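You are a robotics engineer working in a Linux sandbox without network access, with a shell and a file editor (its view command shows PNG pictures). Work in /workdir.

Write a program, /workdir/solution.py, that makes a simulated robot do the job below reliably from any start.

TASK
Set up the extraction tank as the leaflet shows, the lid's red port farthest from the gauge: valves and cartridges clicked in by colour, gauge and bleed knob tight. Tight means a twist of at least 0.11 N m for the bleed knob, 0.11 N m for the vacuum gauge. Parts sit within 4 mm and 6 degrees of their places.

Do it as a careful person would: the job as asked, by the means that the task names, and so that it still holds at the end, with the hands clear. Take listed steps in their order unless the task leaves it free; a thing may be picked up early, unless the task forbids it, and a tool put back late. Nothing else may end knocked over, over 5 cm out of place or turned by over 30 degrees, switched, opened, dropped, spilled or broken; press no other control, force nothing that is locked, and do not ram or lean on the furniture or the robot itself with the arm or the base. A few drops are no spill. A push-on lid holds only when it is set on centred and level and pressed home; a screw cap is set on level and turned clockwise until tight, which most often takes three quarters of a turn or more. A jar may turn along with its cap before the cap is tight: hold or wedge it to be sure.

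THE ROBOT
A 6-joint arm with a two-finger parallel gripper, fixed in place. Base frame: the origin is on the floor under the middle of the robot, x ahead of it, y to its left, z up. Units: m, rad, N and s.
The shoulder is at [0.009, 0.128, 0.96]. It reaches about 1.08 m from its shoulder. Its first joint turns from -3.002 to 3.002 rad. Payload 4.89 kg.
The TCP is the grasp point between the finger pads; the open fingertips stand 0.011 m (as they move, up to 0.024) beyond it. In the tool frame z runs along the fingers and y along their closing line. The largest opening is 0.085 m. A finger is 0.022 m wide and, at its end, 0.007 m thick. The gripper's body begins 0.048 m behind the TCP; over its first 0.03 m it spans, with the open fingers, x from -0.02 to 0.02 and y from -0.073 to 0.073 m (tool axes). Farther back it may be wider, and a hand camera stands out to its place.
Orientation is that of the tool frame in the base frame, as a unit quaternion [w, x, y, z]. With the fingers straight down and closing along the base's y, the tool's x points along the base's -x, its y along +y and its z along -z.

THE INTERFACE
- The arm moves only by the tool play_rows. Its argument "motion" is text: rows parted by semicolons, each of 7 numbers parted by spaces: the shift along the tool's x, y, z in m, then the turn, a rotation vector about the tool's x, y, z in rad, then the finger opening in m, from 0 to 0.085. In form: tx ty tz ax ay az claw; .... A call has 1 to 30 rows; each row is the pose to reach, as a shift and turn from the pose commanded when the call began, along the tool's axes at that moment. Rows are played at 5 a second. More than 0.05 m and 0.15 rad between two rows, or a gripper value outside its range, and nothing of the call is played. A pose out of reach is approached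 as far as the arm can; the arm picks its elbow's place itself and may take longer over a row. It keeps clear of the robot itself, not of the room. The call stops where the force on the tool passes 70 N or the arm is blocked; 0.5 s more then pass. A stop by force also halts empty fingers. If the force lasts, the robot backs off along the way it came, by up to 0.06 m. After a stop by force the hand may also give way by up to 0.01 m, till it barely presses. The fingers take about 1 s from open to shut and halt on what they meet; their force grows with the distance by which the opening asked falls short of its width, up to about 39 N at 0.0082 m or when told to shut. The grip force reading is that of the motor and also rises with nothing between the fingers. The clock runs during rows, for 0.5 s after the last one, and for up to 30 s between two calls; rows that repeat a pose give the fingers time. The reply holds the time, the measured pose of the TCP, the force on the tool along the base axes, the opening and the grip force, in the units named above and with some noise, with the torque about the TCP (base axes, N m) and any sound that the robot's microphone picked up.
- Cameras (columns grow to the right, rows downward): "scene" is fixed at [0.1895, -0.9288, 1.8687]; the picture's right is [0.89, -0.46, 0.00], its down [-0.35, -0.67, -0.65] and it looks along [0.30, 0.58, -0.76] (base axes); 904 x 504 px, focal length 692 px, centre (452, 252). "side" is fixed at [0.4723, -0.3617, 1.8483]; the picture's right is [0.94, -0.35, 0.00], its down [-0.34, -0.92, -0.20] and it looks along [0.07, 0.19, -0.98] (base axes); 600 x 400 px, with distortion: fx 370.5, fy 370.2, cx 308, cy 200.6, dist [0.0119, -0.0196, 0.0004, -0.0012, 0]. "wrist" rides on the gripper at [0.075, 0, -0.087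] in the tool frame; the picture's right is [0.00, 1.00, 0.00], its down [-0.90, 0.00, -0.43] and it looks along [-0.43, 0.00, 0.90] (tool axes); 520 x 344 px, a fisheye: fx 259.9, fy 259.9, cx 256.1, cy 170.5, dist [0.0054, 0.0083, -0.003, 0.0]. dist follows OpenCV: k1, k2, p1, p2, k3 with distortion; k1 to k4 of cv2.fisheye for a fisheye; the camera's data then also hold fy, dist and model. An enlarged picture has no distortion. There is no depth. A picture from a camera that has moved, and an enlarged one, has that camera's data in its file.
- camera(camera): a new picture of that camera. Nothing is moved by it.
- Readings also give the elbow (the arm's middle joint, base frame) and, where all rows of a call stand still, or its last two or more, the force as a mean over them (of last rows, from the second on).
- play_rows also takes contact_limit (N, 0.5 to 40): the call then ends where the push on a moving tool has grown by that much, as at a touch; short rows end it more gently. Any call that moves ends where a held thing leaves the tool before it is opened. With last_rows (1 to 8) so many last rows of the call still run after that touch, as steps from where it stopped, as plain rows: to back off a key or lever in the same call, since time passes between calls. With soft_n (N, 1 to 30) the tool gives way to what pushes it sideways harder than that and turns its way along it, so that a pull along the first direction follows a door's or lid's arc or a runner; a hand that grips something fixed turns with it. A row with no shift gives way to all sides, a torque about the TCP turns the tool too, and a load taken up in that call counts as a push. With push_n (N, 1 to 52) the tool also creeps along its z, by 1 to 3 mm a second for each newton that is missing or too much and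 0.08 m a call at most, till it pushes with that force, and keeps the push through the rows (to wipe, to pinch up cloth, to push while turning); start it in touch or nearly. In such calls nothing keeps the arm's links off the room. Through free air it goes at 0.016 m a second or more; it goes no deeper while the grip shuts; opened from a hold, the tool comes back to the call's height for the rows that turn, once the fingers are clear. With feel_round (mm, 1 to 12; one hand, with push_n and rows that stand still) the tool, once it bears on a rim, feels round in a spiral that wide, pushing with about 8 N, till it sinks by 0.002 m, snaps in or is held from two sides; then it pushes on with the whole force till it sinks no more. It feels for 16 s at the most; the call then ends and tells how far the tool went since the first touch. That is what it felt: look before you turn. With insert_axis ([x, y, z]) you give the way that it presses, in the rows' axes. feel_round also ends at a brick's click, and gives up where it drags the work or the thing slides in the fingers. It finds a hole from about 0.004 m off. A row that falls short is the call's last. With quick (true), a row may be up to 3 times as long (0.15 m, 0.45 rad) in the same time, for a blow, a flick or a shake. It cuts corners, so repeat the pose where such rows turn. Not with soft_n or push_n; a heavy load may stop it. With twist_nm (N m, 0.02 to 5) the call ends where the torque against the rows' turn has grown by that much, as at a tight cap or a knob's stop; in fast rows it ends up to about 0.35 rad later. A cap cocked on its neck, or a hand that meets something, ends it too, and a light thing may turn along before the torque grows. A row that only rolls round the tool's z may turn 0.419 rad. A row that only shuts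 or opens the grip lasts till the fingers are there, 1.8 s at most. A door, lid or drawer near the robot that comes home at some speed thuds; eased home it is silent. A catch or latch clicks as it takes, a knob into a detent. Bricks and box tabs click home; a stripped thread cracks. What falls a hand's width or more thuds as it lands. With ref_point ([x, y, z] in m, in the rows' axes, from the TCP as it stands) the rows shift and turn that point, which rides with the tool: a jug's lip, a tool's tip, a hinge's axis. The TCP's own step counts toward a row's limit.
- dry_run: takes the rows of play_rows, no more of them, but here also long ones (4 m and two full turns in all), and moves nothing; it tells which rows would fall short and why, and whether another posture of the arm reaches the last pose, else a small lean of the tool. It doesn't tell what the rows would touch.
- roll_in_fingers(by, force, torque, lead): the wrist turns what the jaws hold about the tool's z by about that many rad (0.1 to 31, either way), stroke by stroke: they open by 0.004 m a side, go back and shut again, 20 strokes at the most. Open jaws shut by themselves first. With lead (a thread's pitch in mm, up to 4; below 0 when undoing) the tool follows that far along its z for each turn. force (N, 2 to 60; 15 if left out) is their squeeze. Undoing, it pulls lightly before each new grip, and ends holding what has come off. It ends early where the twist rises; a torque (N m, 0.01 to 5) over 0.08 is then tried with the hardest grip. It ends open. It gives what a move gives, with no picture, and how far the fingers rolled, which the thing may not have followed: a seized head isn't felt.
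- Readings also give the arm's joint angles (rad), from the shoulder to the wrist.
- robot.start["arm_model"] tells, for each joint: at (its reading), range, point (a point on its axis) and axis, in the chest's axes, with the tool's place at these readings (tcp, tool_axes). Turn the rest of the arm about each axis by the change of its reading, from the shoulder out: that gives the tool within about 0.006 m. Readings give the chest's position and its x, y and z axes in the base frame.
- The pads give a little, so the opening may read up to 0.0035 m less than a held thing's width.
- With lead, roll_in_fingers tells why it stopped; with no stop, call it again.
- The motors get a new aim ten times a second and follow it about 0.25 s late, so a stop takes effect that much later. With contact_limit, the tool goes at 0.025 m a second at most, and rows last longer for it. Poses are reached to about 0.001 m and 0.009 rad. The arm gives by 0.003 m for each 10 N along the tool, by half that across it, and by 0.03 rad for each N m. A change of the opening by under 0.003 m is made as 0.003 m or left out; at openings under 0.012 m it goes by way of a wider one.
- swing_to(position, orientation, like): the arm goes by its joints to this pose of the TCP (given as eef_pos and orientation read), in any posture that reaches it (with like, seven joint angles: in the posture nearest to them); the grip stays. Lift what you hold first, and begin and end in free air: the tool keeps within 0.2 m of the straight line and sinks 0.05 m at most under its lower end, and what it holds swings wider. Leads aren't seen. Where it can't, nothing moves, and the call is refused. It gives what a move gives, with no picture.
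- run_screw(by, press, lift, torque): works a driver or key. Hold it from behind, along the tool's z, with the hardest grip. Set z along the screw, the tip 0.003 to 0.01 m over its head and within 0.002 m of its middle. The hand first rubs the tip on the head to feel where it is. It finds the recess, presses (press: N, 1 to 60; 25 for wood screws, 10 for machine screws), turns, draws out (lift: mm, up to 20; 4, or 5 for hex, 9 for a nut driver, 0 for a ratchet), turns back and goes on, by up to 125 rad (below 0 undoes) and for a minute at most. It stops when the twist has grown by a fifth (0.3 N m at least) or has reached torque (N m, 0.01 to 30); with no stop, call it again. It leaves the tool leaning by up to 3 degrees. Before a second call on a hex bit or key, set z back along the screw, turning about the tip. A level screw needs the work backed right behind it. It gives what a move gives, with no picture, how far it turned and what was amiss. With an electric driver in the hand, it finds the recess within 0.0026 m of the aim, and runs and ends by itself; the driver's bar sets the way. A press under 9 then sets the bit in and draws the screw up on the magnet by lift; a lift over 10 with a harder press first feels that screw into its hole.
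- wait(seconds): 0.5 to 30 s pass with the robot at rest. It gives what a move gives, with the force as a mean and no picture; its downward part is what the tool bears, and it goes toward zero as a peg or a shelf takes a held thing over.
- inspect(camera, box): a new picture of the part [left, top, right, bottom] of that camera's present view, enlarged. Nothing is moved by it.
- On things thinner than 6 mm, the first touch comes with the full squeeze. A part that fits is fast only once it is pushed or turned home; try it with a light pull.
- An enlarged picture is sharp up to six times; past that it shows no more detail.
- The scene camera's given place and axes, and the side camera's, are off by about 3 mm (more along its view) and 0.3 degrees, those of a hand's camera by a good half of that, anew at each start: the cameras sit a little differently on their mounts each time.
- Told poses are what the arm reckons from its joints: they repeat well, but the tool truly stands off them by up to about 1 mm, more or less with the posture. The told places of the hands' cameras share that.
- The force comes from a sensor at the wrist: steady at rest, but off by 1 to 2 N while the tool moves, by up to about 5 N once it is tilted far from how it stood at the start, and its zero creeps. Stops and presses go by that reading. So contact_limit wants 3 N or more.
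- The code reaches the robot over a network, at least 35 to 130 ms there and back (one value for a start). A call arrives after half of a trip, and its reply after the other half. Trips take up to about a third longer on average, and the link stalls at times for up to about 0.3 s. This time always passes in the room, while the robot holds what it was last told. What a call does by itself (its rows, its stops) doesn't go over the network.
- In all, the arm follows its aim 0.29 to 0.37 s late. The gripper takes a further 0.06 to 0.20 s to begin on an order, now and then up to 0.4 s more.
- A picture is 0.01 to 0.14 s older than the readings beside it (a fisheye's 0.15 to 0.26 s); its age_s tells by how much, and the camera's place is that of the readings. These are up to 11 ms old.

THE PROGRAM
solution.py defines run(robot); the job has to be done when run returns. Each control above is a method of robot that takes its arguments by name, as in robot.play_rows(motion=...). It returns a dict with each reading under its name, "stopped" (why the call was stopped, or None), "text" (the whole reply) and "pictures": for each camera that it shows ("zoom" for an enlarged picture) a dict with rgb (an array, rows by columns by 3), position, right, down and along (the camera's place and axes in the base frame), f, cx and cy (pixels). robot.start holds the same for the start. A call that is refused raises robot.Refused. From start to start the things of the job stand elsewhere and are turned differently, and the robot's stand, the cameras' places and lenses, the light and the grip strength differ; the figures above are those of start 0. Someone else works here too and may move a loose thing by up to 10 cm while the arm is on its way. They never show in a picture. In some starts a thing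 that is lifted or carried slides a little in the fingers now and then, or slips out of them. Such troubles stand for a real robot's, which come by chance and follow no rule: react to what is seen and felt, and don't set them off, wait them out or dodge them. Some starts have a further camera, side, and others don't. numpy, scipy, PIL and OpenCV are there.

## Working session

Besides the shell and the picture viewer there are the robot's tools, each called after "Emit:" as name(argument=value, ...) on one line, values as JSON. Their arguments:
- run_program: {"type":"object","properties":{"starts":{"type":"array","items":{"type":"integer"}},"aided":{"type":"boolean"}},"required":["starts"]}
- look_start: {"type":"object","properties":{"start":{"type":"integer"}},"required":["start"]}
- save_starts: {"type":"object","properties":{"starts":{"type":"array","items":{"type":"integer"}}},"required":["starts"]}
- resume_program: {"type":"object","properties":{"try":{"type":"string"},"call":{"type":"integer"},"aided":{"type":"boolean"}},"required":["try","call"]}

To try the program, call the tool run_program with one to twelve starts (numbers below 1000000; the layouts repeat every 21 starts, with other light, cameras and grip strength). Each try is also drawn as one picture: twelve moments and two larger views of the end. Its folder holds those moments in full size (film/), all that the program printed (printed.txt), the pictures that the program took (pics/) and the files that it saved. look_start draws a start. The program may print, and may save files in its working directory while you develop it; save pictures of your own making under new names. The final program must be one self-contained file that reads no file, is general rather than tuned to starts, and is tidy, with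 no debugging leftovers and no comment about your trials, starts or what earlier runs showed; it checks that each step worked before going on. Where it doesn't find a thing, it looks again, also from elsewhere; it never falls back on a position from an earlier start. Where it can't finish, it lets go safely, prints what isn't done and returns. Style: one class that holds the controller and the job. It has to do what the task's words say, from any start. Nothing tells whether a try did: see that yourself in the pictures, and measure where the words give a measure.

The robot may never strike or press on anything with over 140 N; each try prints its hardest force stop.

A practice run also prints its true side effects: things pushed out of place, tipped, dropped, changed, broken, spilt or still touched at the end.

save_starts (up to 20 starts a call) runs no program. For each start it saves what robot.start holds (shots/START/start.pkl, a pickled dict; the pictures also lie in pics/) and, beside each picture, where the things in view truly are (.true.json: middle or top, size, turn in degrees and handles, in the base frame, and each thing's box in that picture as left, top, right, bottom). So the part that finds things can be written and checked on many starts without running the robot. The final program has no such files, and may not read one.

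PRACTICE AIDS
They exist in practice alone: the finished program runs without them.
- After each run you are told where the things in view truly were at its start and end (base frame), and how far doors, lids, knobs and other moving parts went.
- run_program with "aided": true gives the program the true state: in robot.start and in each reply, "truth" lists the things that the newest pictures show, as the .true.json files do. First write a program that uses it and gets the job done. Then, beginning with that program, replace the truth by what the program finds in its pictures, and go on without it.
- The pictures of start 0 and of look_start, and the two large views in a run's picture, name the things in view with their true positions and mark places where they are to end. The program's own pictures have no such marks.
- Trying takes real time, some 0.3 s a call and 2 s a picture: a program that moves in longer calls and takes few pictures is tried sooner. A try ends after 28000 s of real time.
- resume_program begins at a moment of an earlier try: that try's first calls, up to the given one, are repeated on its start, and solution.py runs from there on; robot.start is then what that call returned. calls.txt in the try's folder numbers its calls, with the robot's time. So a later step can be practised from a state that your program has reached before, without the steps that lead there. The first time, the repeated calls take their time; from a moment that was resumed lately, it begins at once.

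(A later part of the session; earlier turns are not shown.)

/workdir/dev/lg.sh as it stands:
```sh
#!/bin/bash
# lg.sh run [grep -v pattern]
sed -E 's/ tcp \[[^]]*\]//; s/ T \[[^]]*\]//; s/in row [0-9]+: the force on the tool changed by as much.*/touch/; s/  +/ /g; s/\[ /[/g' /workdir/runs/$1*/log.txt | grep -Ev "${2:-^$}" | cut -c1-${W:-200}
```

```bash
cd /workdir; for i in 1 2 3 4 5 14 15 7; do echo "#### $i"; W=170 dev/lg.sh 026_start$i/ "^$" 2>/dev/null | head -0; sed -E 's/ tcp \[[^]]*\]//; s/ T \[[^]]*\]//; s/ w [0-9.]+ F .*//; s/  +/ /g' runs/026_start$i/log.txt | grep -E "TROUBLE|LID OFF|survey|call .*(thud|left|passed|short|blocked|went)" | cut -c1-150; done
```

```text
#### 1
[70|55] survey 
 call 461 play_rows: the tool went since the first touch: [0.0002, -0.0005, -0.0061] / stopped in row 8: it sank and bears again, or is held from two 
#### 2
[73|55] survey 
 call 325 play_rows: the tool went since the first touch: [-0.0008, -0.0007, 0.0]
 call 362 play_rows: the tool went since the first touch: [-0.0001, 0.0007, 0.0]
 call 432 play_rows: the tool went since the first touch: [-0.0006, -0.0004, 0.0]
 call 469 play_rows: the tool went since the first touch: [-0.0021, 0.0014, -0.0057] / stopped in row 8: it sank and bears again, or is held from two 
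 call 580 play_rows: heard: snap / stopped in row 2: the force on the tool passed its limit at 70 N (the readings are from after the stop); the comman
[1249|666] TROUBLE the green valve is no longer where it was 
[1303|709] survey 
 call 954 play_rows: the tool went since the first touch: [-0.0006, 0.0006, -0.0013]
#### 3
[76|55] survey 
 call 389 play_rows: the tool went since the first touch: [0.0009, 0.0008, -0.0158] / stopped in row 8: it sank and bears again, or is held from two s
#### 4
[75|55] survey 
 call 426 play_rows: the tool went since the first touch: [-0.0003, 0.0004, -0.0188] / stopped in row 8: it sank and bears again, or is held from two 
#### 5
[78|55] survey 
 call 430 play_rows: the tool went since the first touch: [-0.0004, 0.0001, -0.0179] / stopped in row 8: it sank and bears again, or is held from two 
 call 1042 play_rows: the tool went since the first touch: [-0.0006, 0.0, -0.0018]
#### 14
[73|55] survey 
 call 191 play_rows: the tool went since the first touch: [0.0012, 0.0029, -0.0001]
 call 196 play_rows: the tool went since the first touch: [0.0033, -0.0002, 0.0]
 call 399 play_rows: the tool went since the first touch: [0.0003, 0.0007, -0.0001]
 call 436 play_rows: the tool went since the first touch: [-0.0009, -0.0017, -0.0158] / stopped in row 8: it sank and bears again, or is held from two
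 call 651 play_rows: heard: snap / stopped in row 5: the force on the tool passed its limit at 70 N (the readings are from after the stop); the comman
[1658|901] TROUBLE the blue cartridge did not go into its place 
#### 15
[72|55] survey 
 call 323 play_rows: the tool went since the first touch: [-0.0004, 0.0011, -0.0158] / stopped in row 8: it sank and bears again, or is held from two 
 call 360 play_rows: the tool went since the first touch: [-0.0003, 0.0009, -0.0159] / stopped in row 8: it sank and bears again, or is held from two 
[1493|863] TROUBLE the blue cartridge did not go into its place 
 call 870 play_rows: stopped in row 1: the force on the tool passed its limit at 74 N (the readings are from after the stop); the commanded pose is no
[1684|993] TROUBLE the fingers met something beside the yellow cartridge 
[1726|1017] TROUBLE the fingers met something beside the yellow cartridge 
[1875|1124] survey 
[1931|1161] TROUBLE the blue cartridge did not go into its place 
[2072|1253] TROUBLE the blue cartridge is no longer where it was 
[2125|1296] survey 
#### 7
[74|55] survey 
[117|64] TROUBLE there is no room for the fingers at the bleed knob 
[144|80] TROUBLE there is no room for the fingers at the bleed knob 
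[170|96] TROUBLE there is no room for the fingers at the bleed knob 
[196|112] TROUBLE there is no room for the fingers at the bleed knob 
[223|128] TROUBLE there is no room for the fingers at the bleed knob 
```

```bash
cd /workdir && for i in 17 12; do echo "#### $i"; sed -E 's/ tcp \[[^]]*\]//; s/ T \[[^]]*\]//; s/ w [0-9.]+ F .*//; s/  +/ /g' runs/026_start$i/log.txt | grep -E "TROUBLE|LID OFF|survey|call .*(thud|left|passed|short|blocked|went)" | cut -c1-150; done
```

```text
#### 17
[71|55] survey 
 call 510 play_rows: the tool went since the first touch: [-0.0007, -0.001, -0.0048]
[1110|586] TROUBLE the blue valve did not go into its place 
 call 588 play_rows: stopped in row 30: the force on the tool passed its limit at 181 N (the readings are from after the stop); the commanded pose is 
[1286|699] TROUBLE the fingers met something beside the red valve 
[1322|723] TROUBLE the fingers met something beside the red valve 
 call 761 play_rows: the tool went since the first touch: [-0.0019, -0.0007, -0.0135] / stopped in row 8: it sank and bears again, or is held from two
[1464|820] survey 
[1526|854] TROUBLE the blue valve did not go into its place 
[1589|900] TROUBLE the red valve did not go into its place 
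 call 951 play_rows: the tool went since the first touch: [-0.0006, -0.0011, -0.007] / stopped in row 8: it sank and bears again, or is held from two 
[1751|1015] survey 
[1770|1024] TROUBLE there is no room for the fingers at the blue valve 
[1791|1040] TROUBLE there is no room for the fingers at the blue valve 
[1812|1056] TROUBLE there is no room for the fingers at the blue valve 
#### 12
[73|55] survey vial 4 
[676|292] TROUBLE the vial holder does not sit in its place 
[810|391] TROUBLE there is no room for the fingers at the vial 3 
[837|407] TROUBLE there is no room for the fingers at the vial 3 
[897|450] survey 
 call 475 play_rows: the tool went since the first touch: [0.0003, 0.0, -0.0158] / stopped in row 8: it sank and bears again, or is held from two side
[977|493] TROUBLE there is no room for the fingers at the vial 3 
 call 730 play_rows: heard: thud / stopped in row 16: the held thing left the tool; the commanded pose is now the measured one
[1340|730] TROUBLE the arm stopped in row 16: the held thing left the tool; the commanded pose is now the measured one 
[1488|834] survey 
[1546|869] TROUBLE the red valve did not go into its place 
 call 871 play_rows: stopped in row 16: the force on the tool passed its limit at 115 N (the readings are from after the stop); the commanded pose is 
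[1608|915] survey 
 call 1075 play_rows: the tool went since the first touch: [-0.0003, 0.0004, -0.0021]
 call 1297 play_rows: the tool went since the first touch: [0.0022, 0.0024, -0.0083] / stopped in row 8: it sank and bears again, or is held from two 
[2211|1312] TROUBLE the yellow cartridge does not stand in its place 
[2276|1364] survey yellow cartridge 
[2320|1400] survey yellow cartridge 
[2366|1436] survey yellow cartridge 
[2366|1436] TROUBLE the yellow cartridge was not found 
[2422|1479] survey yellow cartridge 
[2466|1515] survey yellow cartridge 
[2512|1551] survey yellow cartridge 
[2557|1587] survey yellow cartridge 
[2557|1587] TROUBLE the yellow cartridge was not found 
[2614|1630] survey yellow cartridge 
[2658|1666] survey yellow cartridge 
[2702|1702] survey yellow cartridge 
[2747|1738] survey yellow cartridge 
[2747|1738] TROUBLE the yellow cartridge was not found 
```

```bash
cd /workdir; ls; wc -l src/*.py
```

```text
dev
pics
runs
shots
solution.py
src
start0
  263 src/a_head.py
  420 src/b_vision.py
  106 src/bb_grips.py
  248 src/c_control.py
  162 src/d_job.py
  189 src/e_hand.py
  299 src/f_steps.py
 1687 total
```

```bash
cd /workdir; cat src/a_head.py src/c_control.py
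```

```text
"""Sets up the extraction tank in the order of its leaflet.

Bleed knob, gauge, vial holder, vials, lid, valves, cartridges. Things are found by matching
their shapes to pictures of the hand camera, grips are planned against these shapes, and each
step is checked by force, sound or sight before the next one begins.

A pose is a 4 x 4 matrix in the base frame. Shapes are written in millimetres; all else is in
metres, radians and newtons.
"""
import contextlib
import functools
import itertools
from types import SimpleNamespace as Record

import cv2
import numpy as np
from scipy.spatial.transform import Rotation

MM = 1e-3
X, Y, Z = np.eye(3)
SURFACES = ('red', 'yellow', 'green', 'blue', 'brass', 'brown', 'black', 'white', 'hole', 'mat', 'grey')
ORDER = ('knob', 'gauge', 'holder', 'vial', 'lid', 'valve', 'cartridge')
LID_PORTS = {'red': 72, 'yellow': 32, 'green': -32, 'blue': -72}
TANK_PORTS = {'bleed knob': (-26, -130, 50), 'vacuum gauge': (18, -130, 50)}
VIAL_HOLES = {'vial 1': 72, 'vial 2': 32, 'vial 3': -32, 'vial 4': -72}
THREAD_LEAD = 1.5 * MM / (2 * np.pi)
TIGHT = 0.11


class Trouble(Exception):
    """A step of the job did not work."""


# ---------------------------------------------------------------- geometry

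def frame(position=(0, 0, 0), turn=(0, 0, 0)):
    """The pose with this position and this rotation vector or matrix."""
    pose = np.eye(4)
    pose[:3, :3] = turn if np.ndim(turn) == 2 else cv2.Rodrigues(np.array(turn, float))[0]
    pose[:3, 3] = position
    return pose


def inverse(pose):
    return frame(-pose[:3, :3].T @ pose[:3, 3], pose[:3, :3].T)


def apply(pose, points):
    return np.asarray(points) @ pose[:3, :3].T + pose[:3, 3]


def rotation_vector(pose):
    return Rotation.from_matrix(pose[:3, :3]).as_rotvec()


def unit(vector):
    return vector / (np.linalg.norm(vector, axis=-1, keepdims=True) + 1e-12)


def raised(pose, height):
    return frame(height * Z) @ pose


def nudged(pose, step, pivot):
    """The pose after a shift step[:3] and a turn step[3:] about pivot, all in its own axes."""
    return pose @ frame(pivot + step[:3], step[3:]) @ frame(-pivot)


def lean(pose):
    """The angle between the pose's z and the vertical."""
    return np.arccos(np.clip(pose[2, 2], -1, 1))


def heading(pose):
    return np.arctan2(pose[1, 0], pose[0, 0])


def level_grid(low, high, cell):
    """Points at height zero that fill the rectangle between two corners."""
    ticks = [np.arange(first, last, cell) for first, last in zip(low, high)]
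    return np.stack(np.meshgrid(*ticks, [0.0], indexing='ij'), -1)[:, :, 0]


# ---------------------------------------------------------------- shapes

def prism(colour, z, half, at=(0, 0), edges='all'):
    """An upright cylinder (half is its radius) or box (half is its half size in x and y).

    edges tells which of its edges show: 'all', only the 'top', all but the top ('foot') or 'none'.
    """
    is_round = np.ndim(half) == 0
    half = np.broadcast_to(half, 2) * MM
    at = np.array(at) * MM
    if is_round:
        angles = np.linspace(0, 2 * np.pi, 20, endpoint=False)
        outline = np.c_[np.cos(angles), np.sin(angles)] * half
    else:
        outline = np.array([(1, 1), (-1, 1), (-1, -1), (1, -1)]) * half
    corners = np.array([(*point, level * MM) for level in z for point in outline + at])
    return Record(colour=colour, low=z[0] * MM, high=z[1] * MM, half=half, at=at,
                  radius=half[0] if is_round else 0.0, corners=corners, edges=edges)


def shape(kind, prisms, anchor=0, grip=None, flat=False, least=0.4):
    """A thing's shape.

    anchor is the prism by which it is spotted, grip the radius and the span along z of what to
    hold it by, and least the match from which on it counts as seen.
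    """
    corners = np.vstack([part.corners for part in prisms])
    middle = (corners.min(0) + corners.max(0)) / 2
    return Record(kind=kind, prisms=prisms, anchor=prisms[anchor], grip=grip and np.array(grip) * MM,
                  flat=flat, least=least, corners=corners, middle=middle,
                  size=np.linalg.norm(corners - middle, axis=1).max())


def valve_shape(colour):
    return shape('valve', [prism('white', (0, 20), 2.5), prism(colour, (20, 36), 8.35),
                           prism(None, (36, 36), 4.2, edges='top')], 1, (8.35, 20, 36))


def cartridge_shape(colour):
    return shape('cartridge', [prism('white', (0, 9), 2.1), prism('white', (9, 43), 7.85),
                               prism(colour, (43, 67), 7.85), prism('white', (67, 72.5), 7.85, edges='none'),
                               prism('white', (72.5, 74), 10)], 2, (7.85, 9, 72))


KNOB = shape('knob', [prism('brass', (0, 10), 5), prism('brass', (10, 14), 7),
                      prism('brass', (14, 26), 10.8)], 2, (10.8, 14, 26), least=0.3)
GAUGE = shape('gauge', [prism('brass', (0, 10), 5), prism('brass', (10, 24), 7),
                        prism('black', (24, 41.5), 21, edges='foot'), prism('white', (42, 42), 19.2, edges='top')],
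              2, (21, 24, 42))
VIAL = shape('vial', [prism('brown', (0, 56), 10)], 0, (10, 0, 56), least=0.25)
VIAL_MOUTH = shape('mouth', [prism(None, (56, 56), 8.7, edges='top')])
HOLDER = shape('holder', [prism('white', (-22, -20), (33, 88), edges='top'),
                          prism('white', (-22, 0), (20, 92), edges='top'),
                          *[prism('hole', (0.01, 0.01), 10.55, (0, y), edges='top') for y in VIAL_HOLES.values()],
                          prism('white', (0, 28), 4.5, edges='none'),
                          prism('white', (28, 44), 8, edges='none')], 3, (8, 28, 44), flat=True)
LID = shape('lid', [prism(None, (-18, -10), (35, 95), edges='none'),
                    prism('white', (-10, 0), (44, 104), edges='top'),
                    *[prism(colour, (0.01, 0.01), 12.35, (0, y), edges='top') for colour, y in LID_PORTS.items()],
                    *[prism(None, (0.02, 0.02), 4, (0, y), edges='top') for y in LID_PORTS.values()],
                    prism('black', (0, 22), 7.8, edges='none')], 2, (7.8, 0, 22), flat=True)
TANK = shape('tank', [prism('white', (0, 38), (42, 22), (0, -124), edges='top'),
                      *[prism('brass', (38, z), 10, (x, y)) for x, y, z in TANK_PORTS.values()],
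                      *[prism(None, (z, z), 6.3, (x, y), edges='top') for x, y, z in TANK_PORTS.values()],
                      prism(None, (14, 24), (5, 13), (0, -159), edges='none'),
                      *[prism('glass', (0, 80), (3, 102), (x, 0), edges='none') for x in (-39, 39)],
                      *[prism('glass', (0, 80), (42, 3), (0, y), edges='none') for y in (-99, 99)]], 1, flat=True)
RIM = shape('rim', [prism('glass', (80, 80), (42, 102), edges='top'),
                    prism('glass', (37, 37), (42, 22), (0, -124), edges='top')], flat=True)
MAT = shape('mat', [prism('mat', (-8, 0), (164.5, 379), (-64.5, -19), edges='none'),
                    prism('grey', (0, 23), (10, 88), (-115, 250), edges='top'),
                    prism('grey', (0, 12), (10, 88), (-125, -288), edges='top'),
                    prism('grey', (0, 13), (12.5, 52.5), (-45, -300), edges='top'),
                    prism('grey', (0, 14), (17.7, 95.7), (-195, -288), edges='top'),
                    *[prism('grey', (0, 10), (33, 6), (-22, y), edges='none') for y in (195, 295)]], flat=True)
LEAFLET = shape('leaflet', [prism('white', (0, 300), (2, 250))])
LEAFLET_PLACE = frame((0.13, -0.01, -0.008), 0.55 * Y)


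def outline_distance(part, points):
    """The signed distance of points from a prism's outline, seen along z."""
    excess = np.abs(points[..., :2] - part.at) - part.half + part.radius
    outside = np.hypot(np.maximum(excess[..., 0], 0), np.maximum(excess[..., 1], 0))
    return outside + np.minimum(np.maximum(excess[..., 0], excess[..., 1]), 0) - part.radius


def prism_distance(part, points):
    """The signed distance of points from a prism."""
    across = outline_distance(part, points)
    along = np.maximum(part.low - points[..., 2], points[..., 2] - part.high)
    return np.hypot(np.maximum(across, 0), np.maximum(along, 0)) + np.minimum(np.maximum(across, along), 0)


def hidden(prisms, points, eye):
    """Which of the points the prisms hide from the eye."""
    rays = unit(eye - points)
    rise = np.where(np.abs(rays[:, 2]) < 1e-6, 1e-6, rays[:, 2])
    covered = np.zeros(len(points), bool)
    for part in prisms:
        if part.colour == 'glass' or part.high == part.low:
            continue
        ends = (np.array([[part.low - 1e-5], [part.high + 1e-5]]) - points[:, 2]) / rise
        first, last = np.maximum(ends.min(0), 0.5 * MM), np.minimum(ends.max(0), 1.0)
        nearest = np.sum((part.at - points[:, :2]) * rays[:, :2], 1) / (np.sum(rays[:, :2] ** 2, 1) + 1e-9)
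        probes = points + rays * np.array([first, last, np.clip(nearest, first, last)])[..., None]
        covered |= (first <= last) & (outline_distance(part, probes).min(0) < -0.1 * MM)
    return covered


def visible_edges(model, eye, spacing):
    """Points on the edges that a shape shows to the eye, with the edges' directions there."""
    lines = []

    def add_line(start, end):
        steps = np.linspace(0.08, 0.92, max(2, int(np.linalg.norm(end - start) / spacing)))[:, None]
        lines.append(np.hstack([start + steps * (end - start), np.tile(unit(end - start), (len(steps), 1))]))

    for part in model.prisms:
        if part.edges == 'none':
            continue
        if not part.radius:
            for start, end in zip(part.corners[4:], np.roll(part.corners[4:], 1, 0)):
                add_line(start, end)
            continue
        angles = np.linspace(0, 2 * np.pi, max(12, int(6.3 * part.radius / spacing)), endpoint=False)
        ring = np.c_[np.cos(angles), np.sin(angles), 0 * angles]
        for level in {'all': (part.low, part.high), 'top': (part.high,), 'foot': (part.low,)}[part.edges]:
            if part.high > part.low or eye[2] > level:
                lines.append(np.hstack([ring * part.radius + (*part.at, level), np.cross(Z, ring)]))
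        offset = np.r_[eye[:2] - part.at, 0]
        ratio = part.radius / (np.linalg.norm(offset) + 1e-9)
        if part.edges != 'top' and ratio < 0.7:
            for side in (-1, 1):
                out = part.radius * (ratio * unit(offset) + side * np.sqrt(1 - ratio ** 2) * np.cross(Z, unit(offset)))
                add_line(out + (*part.at, part.low), out + (*part.at, part.high))
    edges = np.vstack(lines)
    return edges[~hidden(model.prisms, edges[:, :3], eye)]


# ---------------------------------------------------------------- the hand

def fingertip(opening):
    """How far the fingertips stand beyond the TCP."""
    return np.sqrt(0.0571 ** 2 - (opening / 2 - 0.005) ** 2) - 0.0329


def finger_boxes(opening):
    """Opposite corners, in the tool frame, of boxes round the pads and links of both fingers."""
    half, tip = opening / 2, fingertip(opening)
    boxes = [((-0.011, half, tip - 0.038), (0.011, half + 0.007, tip)),
             ((-0.008, half + 0.007, tip - 0.038), (0.008, half + 0.013, tip - 0.006)),
             ((-0.015, half + 0.002, tip - 0.06), (0.015, half + 0.031, tip - 0.036)),
             ((-0.02, 0, -0.1), (0.02, max(0.056, half + 0.031), tip - 0.058))]
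    return [np.array(box) * (1, side, 1) for box in boxes for side in (1, -1)]


def box_points(box, spacing):
    """Points on the faces of a box."""
    ticks = [np.linspace(a, b, 2 + int(abs(b - a) / spacing)) for a, b in box.T]
    grid = np.array(list(itertools.product(*ticks)))
    return grid[np.isclose(grid[:, None], box).any((1, 2))]


@functools.lru_cache(None)
def gap_points(width):
    """Points in the tool frame round the space between the pads."""
    tip = fingertip(width)
    return box_points(np.array([(-0.011, -width / 2 - 0.003, tip - 0.02), (0.011, width / 2 + 0.003, tip)]), 0.004)


@functools.lru_cache(None)
def hand_points(opening):
    """Points in the tool frame on the ends of the fingers, and on the rest of the hand and its camera."""
    boxes = finger_boxes(opening) + [np.array([(0.04, -0.016, -0.125), (0.1, 0.016, -0.08)]),
                                     np.array([(-0.06, -0.02, -0.12), (-0.03, 0.02, -0.078)])]
    barrel = [(0.04 * np.cos(angle), 0.04 * np.sin(angle), z)
              for angle in np.arange(0, 6.28, 0.35) for z in np.arange(-0.2, -0.07, 0.012)]
    return (np.vstack([box_points(box, 0.004) for box in boxes[:4]]),
            np.vstack([box_points(box, 0.012) for box in boxes[4:]] + [barrel]))

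# ---------------------------------------------------------------- the controller and the job

class TankSetup:
    """Moves the arm, keeps track of the things on the bench and does the job."""

    WIDE = 0.085
    BENCH_GUESS = 0.75
    TRIES = 8
    GIVE = np.array([0.15, 0.15, 0.3]) * MM

    def __init__(self, robot):
        self.robot = robot
        self.opening = self.WIDE
        self.has_clicked = False
        self.read(robot.start)
        self.aim = self.tool
        self.learn_arm()
        self.mat = None
        self.held = None
        self.surveys = 0
        self.correction = frame()
        shapes = {'tank': TANK, 'lid': LID, 'vial holder': HOLDER, 'vacuum gauge': GAUGE}
        shapes.update({f'{colour} cartridge': cartridge_shape(colour) for colour in LID_PORTS})
        shapes.update(dict.fromkeys(VIAL_HOLES, VIAL))
        shapes['bleed knob'] = KNOB
        shapes.update({f'{colour} valve': valve_shape(colour) for colour in LID_PORTS})
        self.things = {name: Record(name=name, model=model, pose=None, placed=False, done=False, troubles=0)
                       for name, model in shapes.items()}
        self.tank, self.lid, self.holder = (self.things[name] for name in ('tank', 'lid', 'vial holder'))

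    # ------------------------------------------------------------ the arm

    def learn_arm(self):
        """Takes the arm's measures and the hand camera's place from the start's data."""
        arm = self.robot.start['arm_model']
        points, axes = np.array(arm['point']), np.array(arm['axis'])
        side = axes[1]

        def span(a, b):
            return np.linalg.norm(np.cross(points[b] - points[a], side))

        centre = points[5] + axes[5] * ((points[6] - points[5]) @ axes[5])
        self.shoulder = points[0] + self.robot.start['chest position']
        self.stretch = span(1, 3) + span(3, 4) - 0.008
        self.wrist_side = (centre - points[0]) @ side
        self.wrist_length = np.linalg.norm(centre - points[5])
        self.hand_length = np.linalg.norm(arm['tcp'] - centre)
        self.roll_limit = arm['range'][6][1] - 0.1
        self.lens = self.robot.start['pictures']['wrist']
        axes = np.array([self.lens['right'], self.lens['down'], self.lens['along']]).T
        self.mount = inverse(self.tool) @ frame(self.lens['position'], axes)

    def posture(self, tool):
        """The arm's posture at a tool pose: how far it is from full stretch, the roll and bend
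        of its wrist, and where the wrist's joints are."""
        centre = tool[:3, 3] - self.hand_length * tool[:3, 2]
        offset = centre - self.shoulder
        swing = np.arctan2(offset[1], offset[0]) - np.arcsin(min(self.wrist_side / np.hypot(*offset[:2]), 1))
        side = np.array([-np.sin(swing), np.cos(swing), 0])
        inward = unit(np.cross(side, tool[:3, 2]))
        joint = centre + self.wrist_length * inward
        roll = np.arctan2(tool[:3, 0] @ np.cross(tool[:3, 2], inward), tool[:3, 0] @ inward)
        reach = joint - self.wrist_side * side - self.shoulder
        return Record(slack=self.stretch - np.linalg.norm(reach), roll=roll, bend=abs(side @ tool[:3, 2]),
                      outward=np.cross(side, Z), joints=np.array([centre, joint, joint - self.wrist_side * side]))

    def reachable(self, tool, roll_room=0.0):
        posture = self.posture(tool)
        return posture.slack > 0 and abs(posture.roll) < self.roll_limit - roll_room and posture.bend < 0.9

    def drawn_in(self, tool):
        """The pose, moved towards the robot as far as it takes to reach it."""
        while (posture := self.posture(tool)).slack < 0:
            tool = frame(-0.003 * posture.outward) @ tool
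        return tool

    def read(self, reply):
        w, x, y, z = reply['orientation']
        self.tool = frame(reply['eef_pos'], Rotation.from_quat([x, y, z, w]).as_matrix())
        self.width = reply['width']
        self.force = np.array(reply.get('mean force', reply['ft_force']))
        self.has_clicked |= any(sound in reply['text'].partition('heard')[2] for sound in ('snap', 'click'))
        self.reply = reply
        return reply

    def pause(self):
        """Lets the arm come to rest; gives the force on the tool."""
        self.read(self.robot.wait(seconds=0.5))
        return self.force

    def play(self, poses, openings=None, **options):
        """Plays tool poses as rows, counted from the pose last aimed at.

        Tells whether all were played; a stop that none of the options asks for is a trouble.
        """
        rows = list(zip(poses, openings or itertools.repeat(self.opening)))
        for first in range(0, len(rows), 30):
            steps = [(inverse(self.aim) @ pose, opening) for pose, opening in rows[first:first + 30]]
            motion = '; '.join(' '.join(f'{value:.6f}' for value in (*step[:3, 3], *rotation_vector(step), opening))
                               for step, opening in steps)
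            stopped = self.read(self.robot.play_rows(motion=motion, **options))['stopped']
            self.aim, self.opening = rows[first:first + 30][-1]
            if stopped or 'push_n' in options:
                self.aim = self.tool
            if stopped and not options:
                raise Trouble(f'the arm {stopped}')
            if stopped:
                return False
        return True

    def line(self, start, end, step=0.04):
        """Poses from start to end on a straight line, with the wrist rolling the way that it can."""
        tip = np.cross(start[:3, 2], end[:3, 2])
        tip = unit(tip) * np.arctan2(np.linalg.norm(tip), start[:3, 2] @ end[:3, 2])
        rolls = self.posture(start).roll, self.posture(end).roll
        poses = []
        for share in np.linspace(0, 1, 61)[1:]:
            pose = frame(start[:3, 3] + share * (end[:3, 3] - start[:3, 3]), frame(turn=share * tip)[:3, :3] @ start[:3, :3])
            poses.append(pose @ frame(turn=(rolls[0] + share * (rolls[1] - rolls[0]) - self.posture(pose).roll) * Z))
        if min(self.posture(pose).slack for pose in poses) < -0.004:
            poses = [self.drawn_in(pose) for pose in poses]
        steps = [inverse(a) @ b for a, b in zip([start] + poses, poses)]
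        effort = np.cumsum([max(np.linalg.norm(s[:3, 3]) / step, np.linalg.norm(rotation_vector(s)) / 0.125) + 1e-9
                            for s in steps])
        rows = []
        for mark in np.linspace(0, effort[-1], int(effort[-1]) + 2)[1:]:
            i = min(np.searchsorted(effort, mark), len(poses) - 1)
            before = effort[i - 1] if i else 0.0
            back = (effort[i] - mark) / (effort[i] - before)
            rows.append(poses[i] @ frame(-back * steps[i][:3, :3].T @ steps[i][:3, 3], -back * rotation_vector(steps[i])))
        return rows

    def glide(self, target, step=0.04, **options):
        """Moves straight to a pose from where the tool is; tells whether nothing stopped the move."""
        self.aim = self.tool
        return self.play(self.line(self.tool, target, step), **options)

    def home_in(self, target, within=0.3 * MM):
        """Removes what a move has left of the distance to a pose."""
        for _ in range(4):
            error = inverse(self.tool) @ target
            if np.linalg.norm(error[:3, 3]) < within and np.linalg.norm(rotation_vector(error)) < 0.005:
                return
            self.glide(target)

    def travel(self, target):
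        """Goes to a pose by rising over everything on the bench, crossing and coming down."""
        ceiling = self.ceiling()
        start = self.aim = self.tool
        up, over = (self.drawn_in(raised(pose, max(ceiling - self.lowest(pose), 0))) for pose in (start, target))
        crossing = self.line(up, over)
        crossing = [raised(pose, np.clip(ceiling - self.lowest(pose), 0, 0.02)) for pose in crossing]
        poses = self.line(start, up) + crossing + self.line(over, target, 0.03)
        return self.play(poses + [target])

    def lowest(self, tool):
        """The height of the lowest point of the hand and what it holds."""
        points = [(x, y, 0.025) for x in (-0.011, 0.011) for y in (-0.05, 0.05)] + [(0.095, 0, -0.08)]
        if self.held:
            points = np.vstack([points, apply(self.held.in_hand, self.held.thing.model.corners)])
        return min(apply(tool, points)[:, 2].min(), self.posture(tool).joints[:, 2].min() - 0.06)

    @staticmethod
    def top(thing):
        return apply(thing.pose, thing.model.corners)[:, 2].max()

    def ceiling(self):
        """A height at which the hand passes over everything on the bench."""
        tops = [self.top(thing) for thing in self.things.values()
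                if thing.pose is not None and not (self.held and thing is self.held.thing)]
        return max(tops + [self.mat[2, 3] + 0.08]) + 0.025

    def set_opening(self, opening):
        self.opening = opening
        self.play([self.aim] * 2)

    # ------------------------------------------------------------ looking

    def picture(self, point, radius):
        """An enlarged picture of the hand camera of what lies within radius of a point."""
        local = apply(inverse(self.tool @ self.mount), point)
        distance = np.linalg.norm(local)
        angle = np.arctan2(np.linalg.norm(local[:2]), local[2])
        middle = np.array([self.lens['cx'], self.lens['cy']]) + self.lens['f'] * angle * unit(local[:2])
        half = max(self.lens['f'] * np.arctan(radius / distance), 38)
        size = np.array(self.lens['rgb'].shape[1::-1])
        middle = np.clip(middle, min(half, 100), size - min(half, 100))
        box = np.r_[np.maximum(middle - half, 0), np.minimum(middle + half, size)]
        self.pause()
        picture = self.robot.inspect(camera='wrist', box=[int(value) for value in box])['pictures']['zoom']
        view = make_view(picture, distance)
        view.camera = view.told @ self.correction
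        view.tool = self.tool
        for corners in finger_boxes(self.width):
            fill_hull(view.clear, project(view, apply(self.tool, list(itertools.product(*corners.T)))), 0)
        view.inner = cv2.erode(view.clear, np.ones((9, 9), np.uint8), borderValue=0)
        view.unclaimed = view.clear.copy()
        return view

    def viewpoint(self, point, distance, sideways=0.0, tilt=0.0, spin=0.0):
        """A reachable tool pose whose camera sees a point from above, clear of the fingers.

        The camera looks outwards by tilt (more if the arm is too short), stands off to one
        side by the angle sideways, and is turned about the vertical by spin.
        """
        offset = point - self.shoulder
        outward = np.arctan2(offset[1], offset[0]) - np.arcsin(min(self.wrist_side / np.hypot(*offset[:2]), 1))
        for more in np.arange(0, 1.2, 0.05):
            turn = (frame(turn=outward * Z) @ frame(turn=-(tilt + more) * Y) @ frame(turn=spin * Z)
                    @ frame(turn=(np.pi + 0.24) * Y))
            sight = turn[:3, :3] @ unit(np.array([-0.245, np.tan(sideways), 1]))
            tool = frame(point - distance * sight) @ turn @ frame(-self.mount[:3, 3])
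            if self.reachable(tool):
                return tool
        return self.drawn_in(tool)

    def view_from(self, point, radius, distance, **angles):
        tool = self.viewpoint(point, distance, **angles)
        self.travel(self.drawn_in(raised(tool, max(self.ceiling() - self.lowest(tool), 0))))
        return self.picture(point, radius)

    def find_mat(self):
        """Finds the work mat roughly in the scene camera's picture, to know where to look."""
        view = make_view(self.robot.camera(camera='scene')['pictures']['scene'], 1.2)
        view.unclaimed = view.clear
        teal = cv2.blur(view.maps[SURFACES.index('mat')] + 1, (5, 5)) / 2
        cell = 0.01
        grid = np.stack(np.meshgrid(np.arange(0.2, 1.4, cell), np.arange(-1, 1, cell), [self.BENCH_GUESS],
                                    indexing='ij'), -1)[:, :, 0]
        results = []
        for yaw in np.radians(np.arange(-180, 180, 3)):
            points = apply(frame(turn=yaw * Z), grid)
            cover = cv2.blur(sample(teal, project(view, points)), np.int32(2 * MAT.anchor.half[::-1] / cell),
                             borderType=cv2.BORDER_CONSTANT)
            results.append((cover.max(), frame(points.reshape(-1, 3)[cover.argmax()], yaw * Z)))
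        cover, pose = max(results, key=lambda pair: pair[0])
        if cover < 0.25:
            return None
        return fit_colours(MAT, pose @ frame(np.r_[-MAT.anchor.at, 0]), [view], [0.016, 0.016, 0, 0, 0, 0.04], 4)

    def overview(self, shift=0.0):
        """Overlapping pictures of the mat and the bench round it."""
        columns = np.linspace(-0.44, 0.4, 6) + shift
        if apply(inverse(self.mat), self.tool[:3, 3])[1] > 0:
            columns = columns[::-1]
        places = [(-0.15 + shift / 2, y, 0) for y in columns] + [(shift / 2, y, 0) for y in columns[::-1]]
        return [self.view_from(apply(self.mat, place), 0.2, 0.36, tilt=0.3) for place in places]
```

```bash
cd /workdir; cat src/d_job.py src/bb_grips.py
```

```text
    # ------------------------------------------------------------ keeping track of things

    def loose(self):
        return [thing for thing in self.things.values()
                if not thing.placed and not (self.held and thing is self.held.thing)]

    def others(self, *excluded):
        """The shapes and poses of the known things but these."""
        return [(thing.model, thing.pose) for thing in self.things.values()
                if thing.pose is not None and not any(thing is other for other in excluded)]

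    def claim(self, views, obstacles):
        for view in views:
            view.unclaimed = view.clear.copy()
            for model, pose in obstacles + [(LEAFLET, self.mat @ LEAFLET_PLACE)]:
                claim_pixels(view, model, pose)

    def find_tank(self):
        """Finds the tank, the mat and the hand camera's true place; gives the views of the bench."""
        for attempt in range(3):
            self.mat = self.find_mat()
            if self.mat is None:
                self.glide(frame(0.1 * Z, (-0.4, 0.8, 0)[attempt] * Z) @ self.tool)
                continue
            views = self.overview(0.04 * attempt)
            pose, quality = max((settle(TANK, guess, best_views(TANK, guess, views))
                                 for guess in (self.mat, search(TANK, views, (self.mat, (-0.15, -0.25), (0.1, 0)))[0])
                                 if guess is not None and len(best_views(TANK, guess, views)) > 1),
                                key=lambda pair: pair[1], default=(None, 0))
            if quality > TANK.least:
                break
        else:
            raise Trouble('the tank was not found')
        self.tank.pose, self.tank.placed = pose, True
        ports = apply(pose, np.mean(list(TANK_PORTS.values()), 0) * MM)
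        close = [self.view_from(ports, 0.055, distance, tilt=tilt, spin=spin) for distance, tilt, spin in
                 ((0.2, 0.2, -1.5), (0.36, 0.1, -1.5), (0.2, 0.1, 0), (0.24, 0.95, 0), (0.2, 0.2, 1.5), (0.36, 0.1, 1.5))]
        self.correction = fit_camera([self.tank], close, self.correction, (5, 4, 3, 2, 1.5, 1, 0.7, 0.5))
        self.correction = fit_camera([self.tank], close + views, self.correction, (1.5, 1, 0.7, 0.5, 0.4))
        self.mat = max((fit_edges(MAT, guess, views, [0.004, 0.004, 0.004, 1e-4, 1e-4, 0.02], (4, 3, 2, 1.5, 1))
                        for guess in (self.tank.pose, self.mat)), key=lambda pose: edge_match(MAT, pose, views))
        return views

    def survey(self, views=None):
        """Finds all things that are not yet in their places."""
        self.surveys += 1
        views = views or self.overview(0.05 * np.sin(2.4 * self.surveys))
        loose = self.loose()
        self.claim(views, self.others(*loose))
        for thing in loose:
            thing.pose = None
        regions = [(self.mat, (-0.3, -0.58), (0.16, 0.52))]
        regions += [(raised(self.tank.pose, height), (-0.06, -0.16), (0.06, 0.12)) for height in (0.035, 0.088)]
        for region in regions:
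            identify([thing for thing in loose if thing.pose is None], views, region, self.others())
        self.note('survey ' + ', '.join(thing.name for thing in loose if thing.pose is None))

    def examine(self, thing):
        """Measures a thing and its neighbours from close by; tells whether it is where it was."""
        model = thing.model
        point = apply(thing.pose, model.middle)
        radius, distance = model.size + (0.02 if model.flat else 0.045), 0.28 if model.flat else 0.24
        angles = [(-0.45, 0.1), (0, 0.6), (0.45, 0.1)]
        if model.kind == 'vial' and not is_standing(thing.pose):
            outward = self.posture(frame(point, np.pi * Y)).outward
            axis = thing.pose[:3, 2] * np.sign(thing.pose[:3, 2] @ outward)
            angles.append((0.7 * axis @ np.cross(Z, outward), 0.9 * axis @ outward))
        views = [self.view_from(point, radius, distance, sideways=sideways, tilt=tilt) for sideways, tilt in angles]
        for other in self.loose():
            if other is not thing and other.pose is not None and len(best_views(other.model, other.pose, views)) > 2:
                self.claim(views, self.others(other))
                pose, quality = settle(other.model, other.pose, views)
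                if quality > other.model.least + 0.1 and np.linalg.norm(pose[:3, 3] - other.pose[:3, 3]) < 0.008:
                    other.pose = pose
        self.claim(views, self.others(thing))
        pose, quality = settle(model, thing.pose, views)
        if not model.flat:
            ground = raised(self.mat, max(apply(pose, model.corners)[:, 2].min() - self.mat[2, 3] - 0.015, 0))
            near = apply(inverse(ground), point)[:2]
            pose, quality = max((pose, quality - oddness(model, pose, ground) + 0.03),
                                search(model, views, (ground, near - 0.035, near + 0.035), self.others(thing)),
                                key=lambda pair: pair[1])
        self.note('examine', thing, pose, quality, views)
        if quality < model.least:
            return False
        thing.pose = mouth_up(pose, views) if model.kind == 'vial' else pose
        return True

    def locate(self, thing):
        """Makes sure of where a thing is, searching the whole bench if need be."""
        for attempt in range(4):
            if attempt or thing.pose is None:
                self.survey()
            if thing.pose is not None and self.examine(thing):
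                return
        raise Trouble(f'the {thing.name} was not found')

    # ------------------------------------------------------------ planning grips

    def stance(self, ground, bare, tool, width, gaps):
        """How good it is for the hand to come down to a pose, and the best of the gaps to leave
        between each finger and a thing of that width; None if it can't be there.

        ground is the relief of the bench with the thing, and bare that without it.
        """
        tilt = np.arccos(np.clip(-tool[2, 2], -1, 1))
        if tilt > 1.15 or headroom(bare, apply(tool, gap_points(round(width, 4))), 1).min() < 0.5 * MM:
            return None
        if not (self.reachable(tool, 0.1) and self.reachable(raised(tool, 0.06), 0.1)):
            return None
        posture = self.posture(tool)
        if headroom(ground, posture.joints, 55).min() < 0.065:
            return None
        options = []
        for gap in gaps:
            opening = min(width + 2 * gap, self.WIDE)
            fingers, body = (apply(tool, points) for points in hand_points(round(opening, 4)))
            if roomy := sum(headroom(ground, body, margin).min() > 0.002 for margin in (5, 8)):
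                clear = sum(headroom(ground, fingers, margin).min() > 0.8 * MM for margin in FINGER_MARGINS)
                options += [((0, 2, 3, 3.5)[clear - 1] + 2 * (roomy - 2), opening)] if clear else []
        if not options:
            return None
        room, opening = max(options)
        return Record(tool=tool, opening=opening,
                      merit=room - 1.6 * tilt ** 2 - 0.12 * abs(posture.roll) - 2 * ramp(posture.bend, 0.6, 0.9))

    def plan(self, thing, goals, grips, rise=lambda grip: 0.0):
        """The best way to take a thing and bring it to one of the goal poses, or None.

        rise tells for a grip how far above the goal the thing is let go; None rules the grip out.
        """
        model = thing.model
        bare, taking = relief(self.mat, self.others(thing)), relief(self.mat, self.others())
        giving = relief(self.mat, self.others(thing) + [(model, goals[0])]) if len(goals) < 3 else bare
        spins = np.linspace(0, 2 * np.pi, 24, endpoint=False)
        best = None
        for grip in sorted(grips, key=lambda grip: -grip.firmness):
            if rise(grip) is None:
                continue
            bonus = grip.firmness - 150 * rise(grip)
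            if best and bonus + 7 < best.merit:
                continue

            def first(poses, ground, gaps):
                stances = [self.stance(ground, bare, pose @ grip.tool, grip.width, gaps) for pose in poses]
                return max(filter(None, stances), key=lambda stance: stance.merit, default=None)

            ends = [raised(goal, rise(grip)) for goal in goals]
            if model.flat:
                pairs = [([thing.pose @ frame(turn=spin * Z)], [end @ frame(turn=spin * Z) for end in ends]) for spin in spins]
            else:
                pairs = [(spun(thing.pose, 24), [pose for end in ends for pose in spun(end, 24 if is_standing(end) else 2)])]
            for starts, finishes in pairs:
                take = first(starts, taking, (0.0025, 0.004, 0.006, 0.009))
                give = take and first(finishes, giving, (0.003, 0.005))
                if give and (not best or bonus + take.merit + give.merit > best.merit):
                    in_hand = inverse(take.tool) @ (thing.pose if model.flat else take.tool @ inverse(grip.tool))
                    best = Record(thing=thing, grip=grip, take=take, give=give, in_hand=in_hand,
                                  goal=raised(give.tool @ in_hand, -rise(grip)), rise=rise(grip),
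                                  merit=bonus + take.merit + give.merit)
        return best


# ---------------------------------------------------------------- grips

RELIEF_CORNER = np.array([-0.45, -0.8])
FINGER_MARGINS = (1, 2, 3, 5)


def relief(mat, obstacles):
    """Maps, in cells of 1 mm, of how high things stand on the bench, widened by various margins.

    The bench's ends, its back and the leaflet count as walls.
    """
    cells = level_grid(RELIEF_CORNER, -RELIEF_CORNER, MM)
    leaflet = np.where(np.abs(cells[..., 1]) < 0.26, (cells[..., 0] - 0.115) * 1.7, -1)
    heights = np.maximum(np.minimum(leaflet, 0.27), -0.008).astype(np.float32)
    heights[(cells[..., 0] > 0.36) | (np.abs(cells[..., 1] + 0.01) > 0.63) & (cells[..., 0] > -0.35)] = 1
    slices = []
    for model, pose in [(MAT, mat)] + obstacles:
        local = inverse(mat) @ pose
        for part in model.prisms:
            bottom, top = np.split(apply(local, part.corners), 2)
            count = int((part.high - part.low) * np.sin(lean(local)) / 0.005) + 1
            rings = np.linspace(bottom, top, count + 1)
            slices += [np.vstack(pair) for pair in zip(rings, rings[1:])]
    for points in sorted(slices, key=lambda points: points[:, 2].max()):
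        fill_hull(heights, (points[:, :2] - RELIEF_CORNER)[:, ::-1] / MM, points[:, 2].max())
    widened = {margin: cv2.dilate(heights, cv2.getStructuringElement(cv2.MORPH_ELLIPSE, (2 * margin + 1,) * 2))
               for margin in (*FINGER_MARGINS, 8)}
    widened[55] = cv2.dilate(heights, np.ones((111, 111), np.uint8))
    return Record(origin=inverse(mat), heights=widened)


def headroom(ground, points, margin):
    """How high the points are above all that stands within a margin, in mm, of them."""
    local = apply(ground.origin, points)
    heights = ground.heights[margin]
    cells = np.clip(np.rint((local[..., :2] - RELIEF_CORNER) / MM).astype(int), 0, np.array(heights.shape) - 1)
    return local[..., 2] - heights[cells[..., 0], cells[..., 1]]


def is_clear(model, tool, finger_points):
    """Whether fingers that hold a thing by its grip keep off its other parts."""
    boxes = np.sort(finger_boxes(2 * model.grip[0] + MM), axis=1) + np.array([[-1], [1]]) * (0.002, 0, 0.002)
    corners = apply(inverse(tool), model.corners)[:, None]
    return (not ((corners > boxes[:, 0]) & (corners < boxes[:, 1])).all(2).any()
            and min(prism_distance(part, finger_points).min() for part in model.prisms) > 0)


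def across_grips(model):
    """Ways to hold a thing with the fingers closing across its axis.

    Each has the tool's pose in the thing's frame, the angle between tool and axis, and a
    measure of how firmly it holds.
    """
    radius, low, high = model.grip
    tip = fingertip(2 * radius)
    axis = np.arange(low + 0.5 * MM, high, MM)[:, None] * Z
    fingers = np.vstack(hand_points(2 * radius + MM))
    widest = 45 if model.flat else 135
    angles = [sign * angle for angle in (15, 30, 37.5, 45, 52.5, 60, 75, 90, 120, 135) for sign in (1, -1)]
    grips = []
    for angle in np.radians([0] + [angle for angle in angles if abs(angle) <= widest]):
        corner = np.array([-0.011 * np.sign(np.tan(angle + 1e-6)), 0, tip])
        depths = [11] if angle == 0 else [8, 11] if abs(angle) < 0.3 else [5, 6, 7, 8.5, 11]
        for depth, station in itertools.product(np.array(depths) * MM, np.arange(low, high + 0.012, (high - low) / 8)):
            tool = frame((np.sign(angle + 1e-6) * depth, 0, station + MM), (np.pi - angle) * Y) @ frame(-corner)
            local = apply(inverse(tool), axis)
            held = axis[(np.abs(local[:, 0]) < 0.011) & (np.abs(local[:, 2] - tip + 0.0185) < 0.0185), 2]
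            points = apply(tool, fingers)
            if len(held) >= 7 and is_clear(model, tool, points):
                firmness = 3 * min(len(held), 14) / 14 + 2 * min(depth / 0.007, 1)
                grips.append(Record(tool=tool, angle=angle, width=2 * radius, firmness=firmness,
                                    foot=points[:, 2].min(), middle=held.mean()))
    return grips


def rough_grips(model):
    """Ways to pinch a lying thing from any side, good enough to carry it out of a tight spot."""
    surface = np.vstack([np.linspace(*np.split(part.corners, 2), 12).reshape(-1, 3) for part in model.prisms])
    middle = anchor_point(model) if model.kind == 'valve' else model.middle
    grips = []
    for roll, offset in itertools.product(np.radians(np.arange(0, 360, 15)), np.arange(-9, 10, 3) * MM):
        upright = frame(middle, -np.pi / 2 * Y) @ frame(turn=roll * Z) @ frame(offset * X)
        local = apply(inverse(upright), surface)
        across = local[np.abs(local[:, 0]) < 0.012, 1]
        width = np.ptp(across)
        for depth, tilt in ((0.005, 0), (0.003, 0), (0.0035, 0.28), (0.0035, -0.28)):
            tool = upright @ frame((0, across.min() + width / 2, depth), tilt * Y) @ frame(-fingertip(width) * Z)
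            firmness = np.cos(4 * roll) + 500 * (depth - abs(offset * tilt)) - 200 * abs(offset)
            grips.append(Record(tool=tool, angle=None, width=width, firmness=firmness))
    return grips


def spun(pose, count):
    """A round thing's pose turned about its axis in equal steps, the first with its y level."""
    level = np.arctan2(-pose[2, 1], -pose[2, 0]) if not is_standing(pose) else 0.0
    return [pose @ frame(turn=(level + angle) * Z) for angle in np.linspace(0, 2 * np.pi, count, endpoint=False)]


def centred(in_hand, grip):
    """A thing's pose in the tool frame once the closing fingers have squared it up."""
    if grip.angle is None:
        return in_hand
    axis, pivot = in_hand[:3, 2], apply(in_hand, grip.middle * Z)
    return frame(pivot * (1, 0, 1), np.cross(axis, unit(axis * (1, 0, 1)))) @ frame(-pivot) @ in_hand
```

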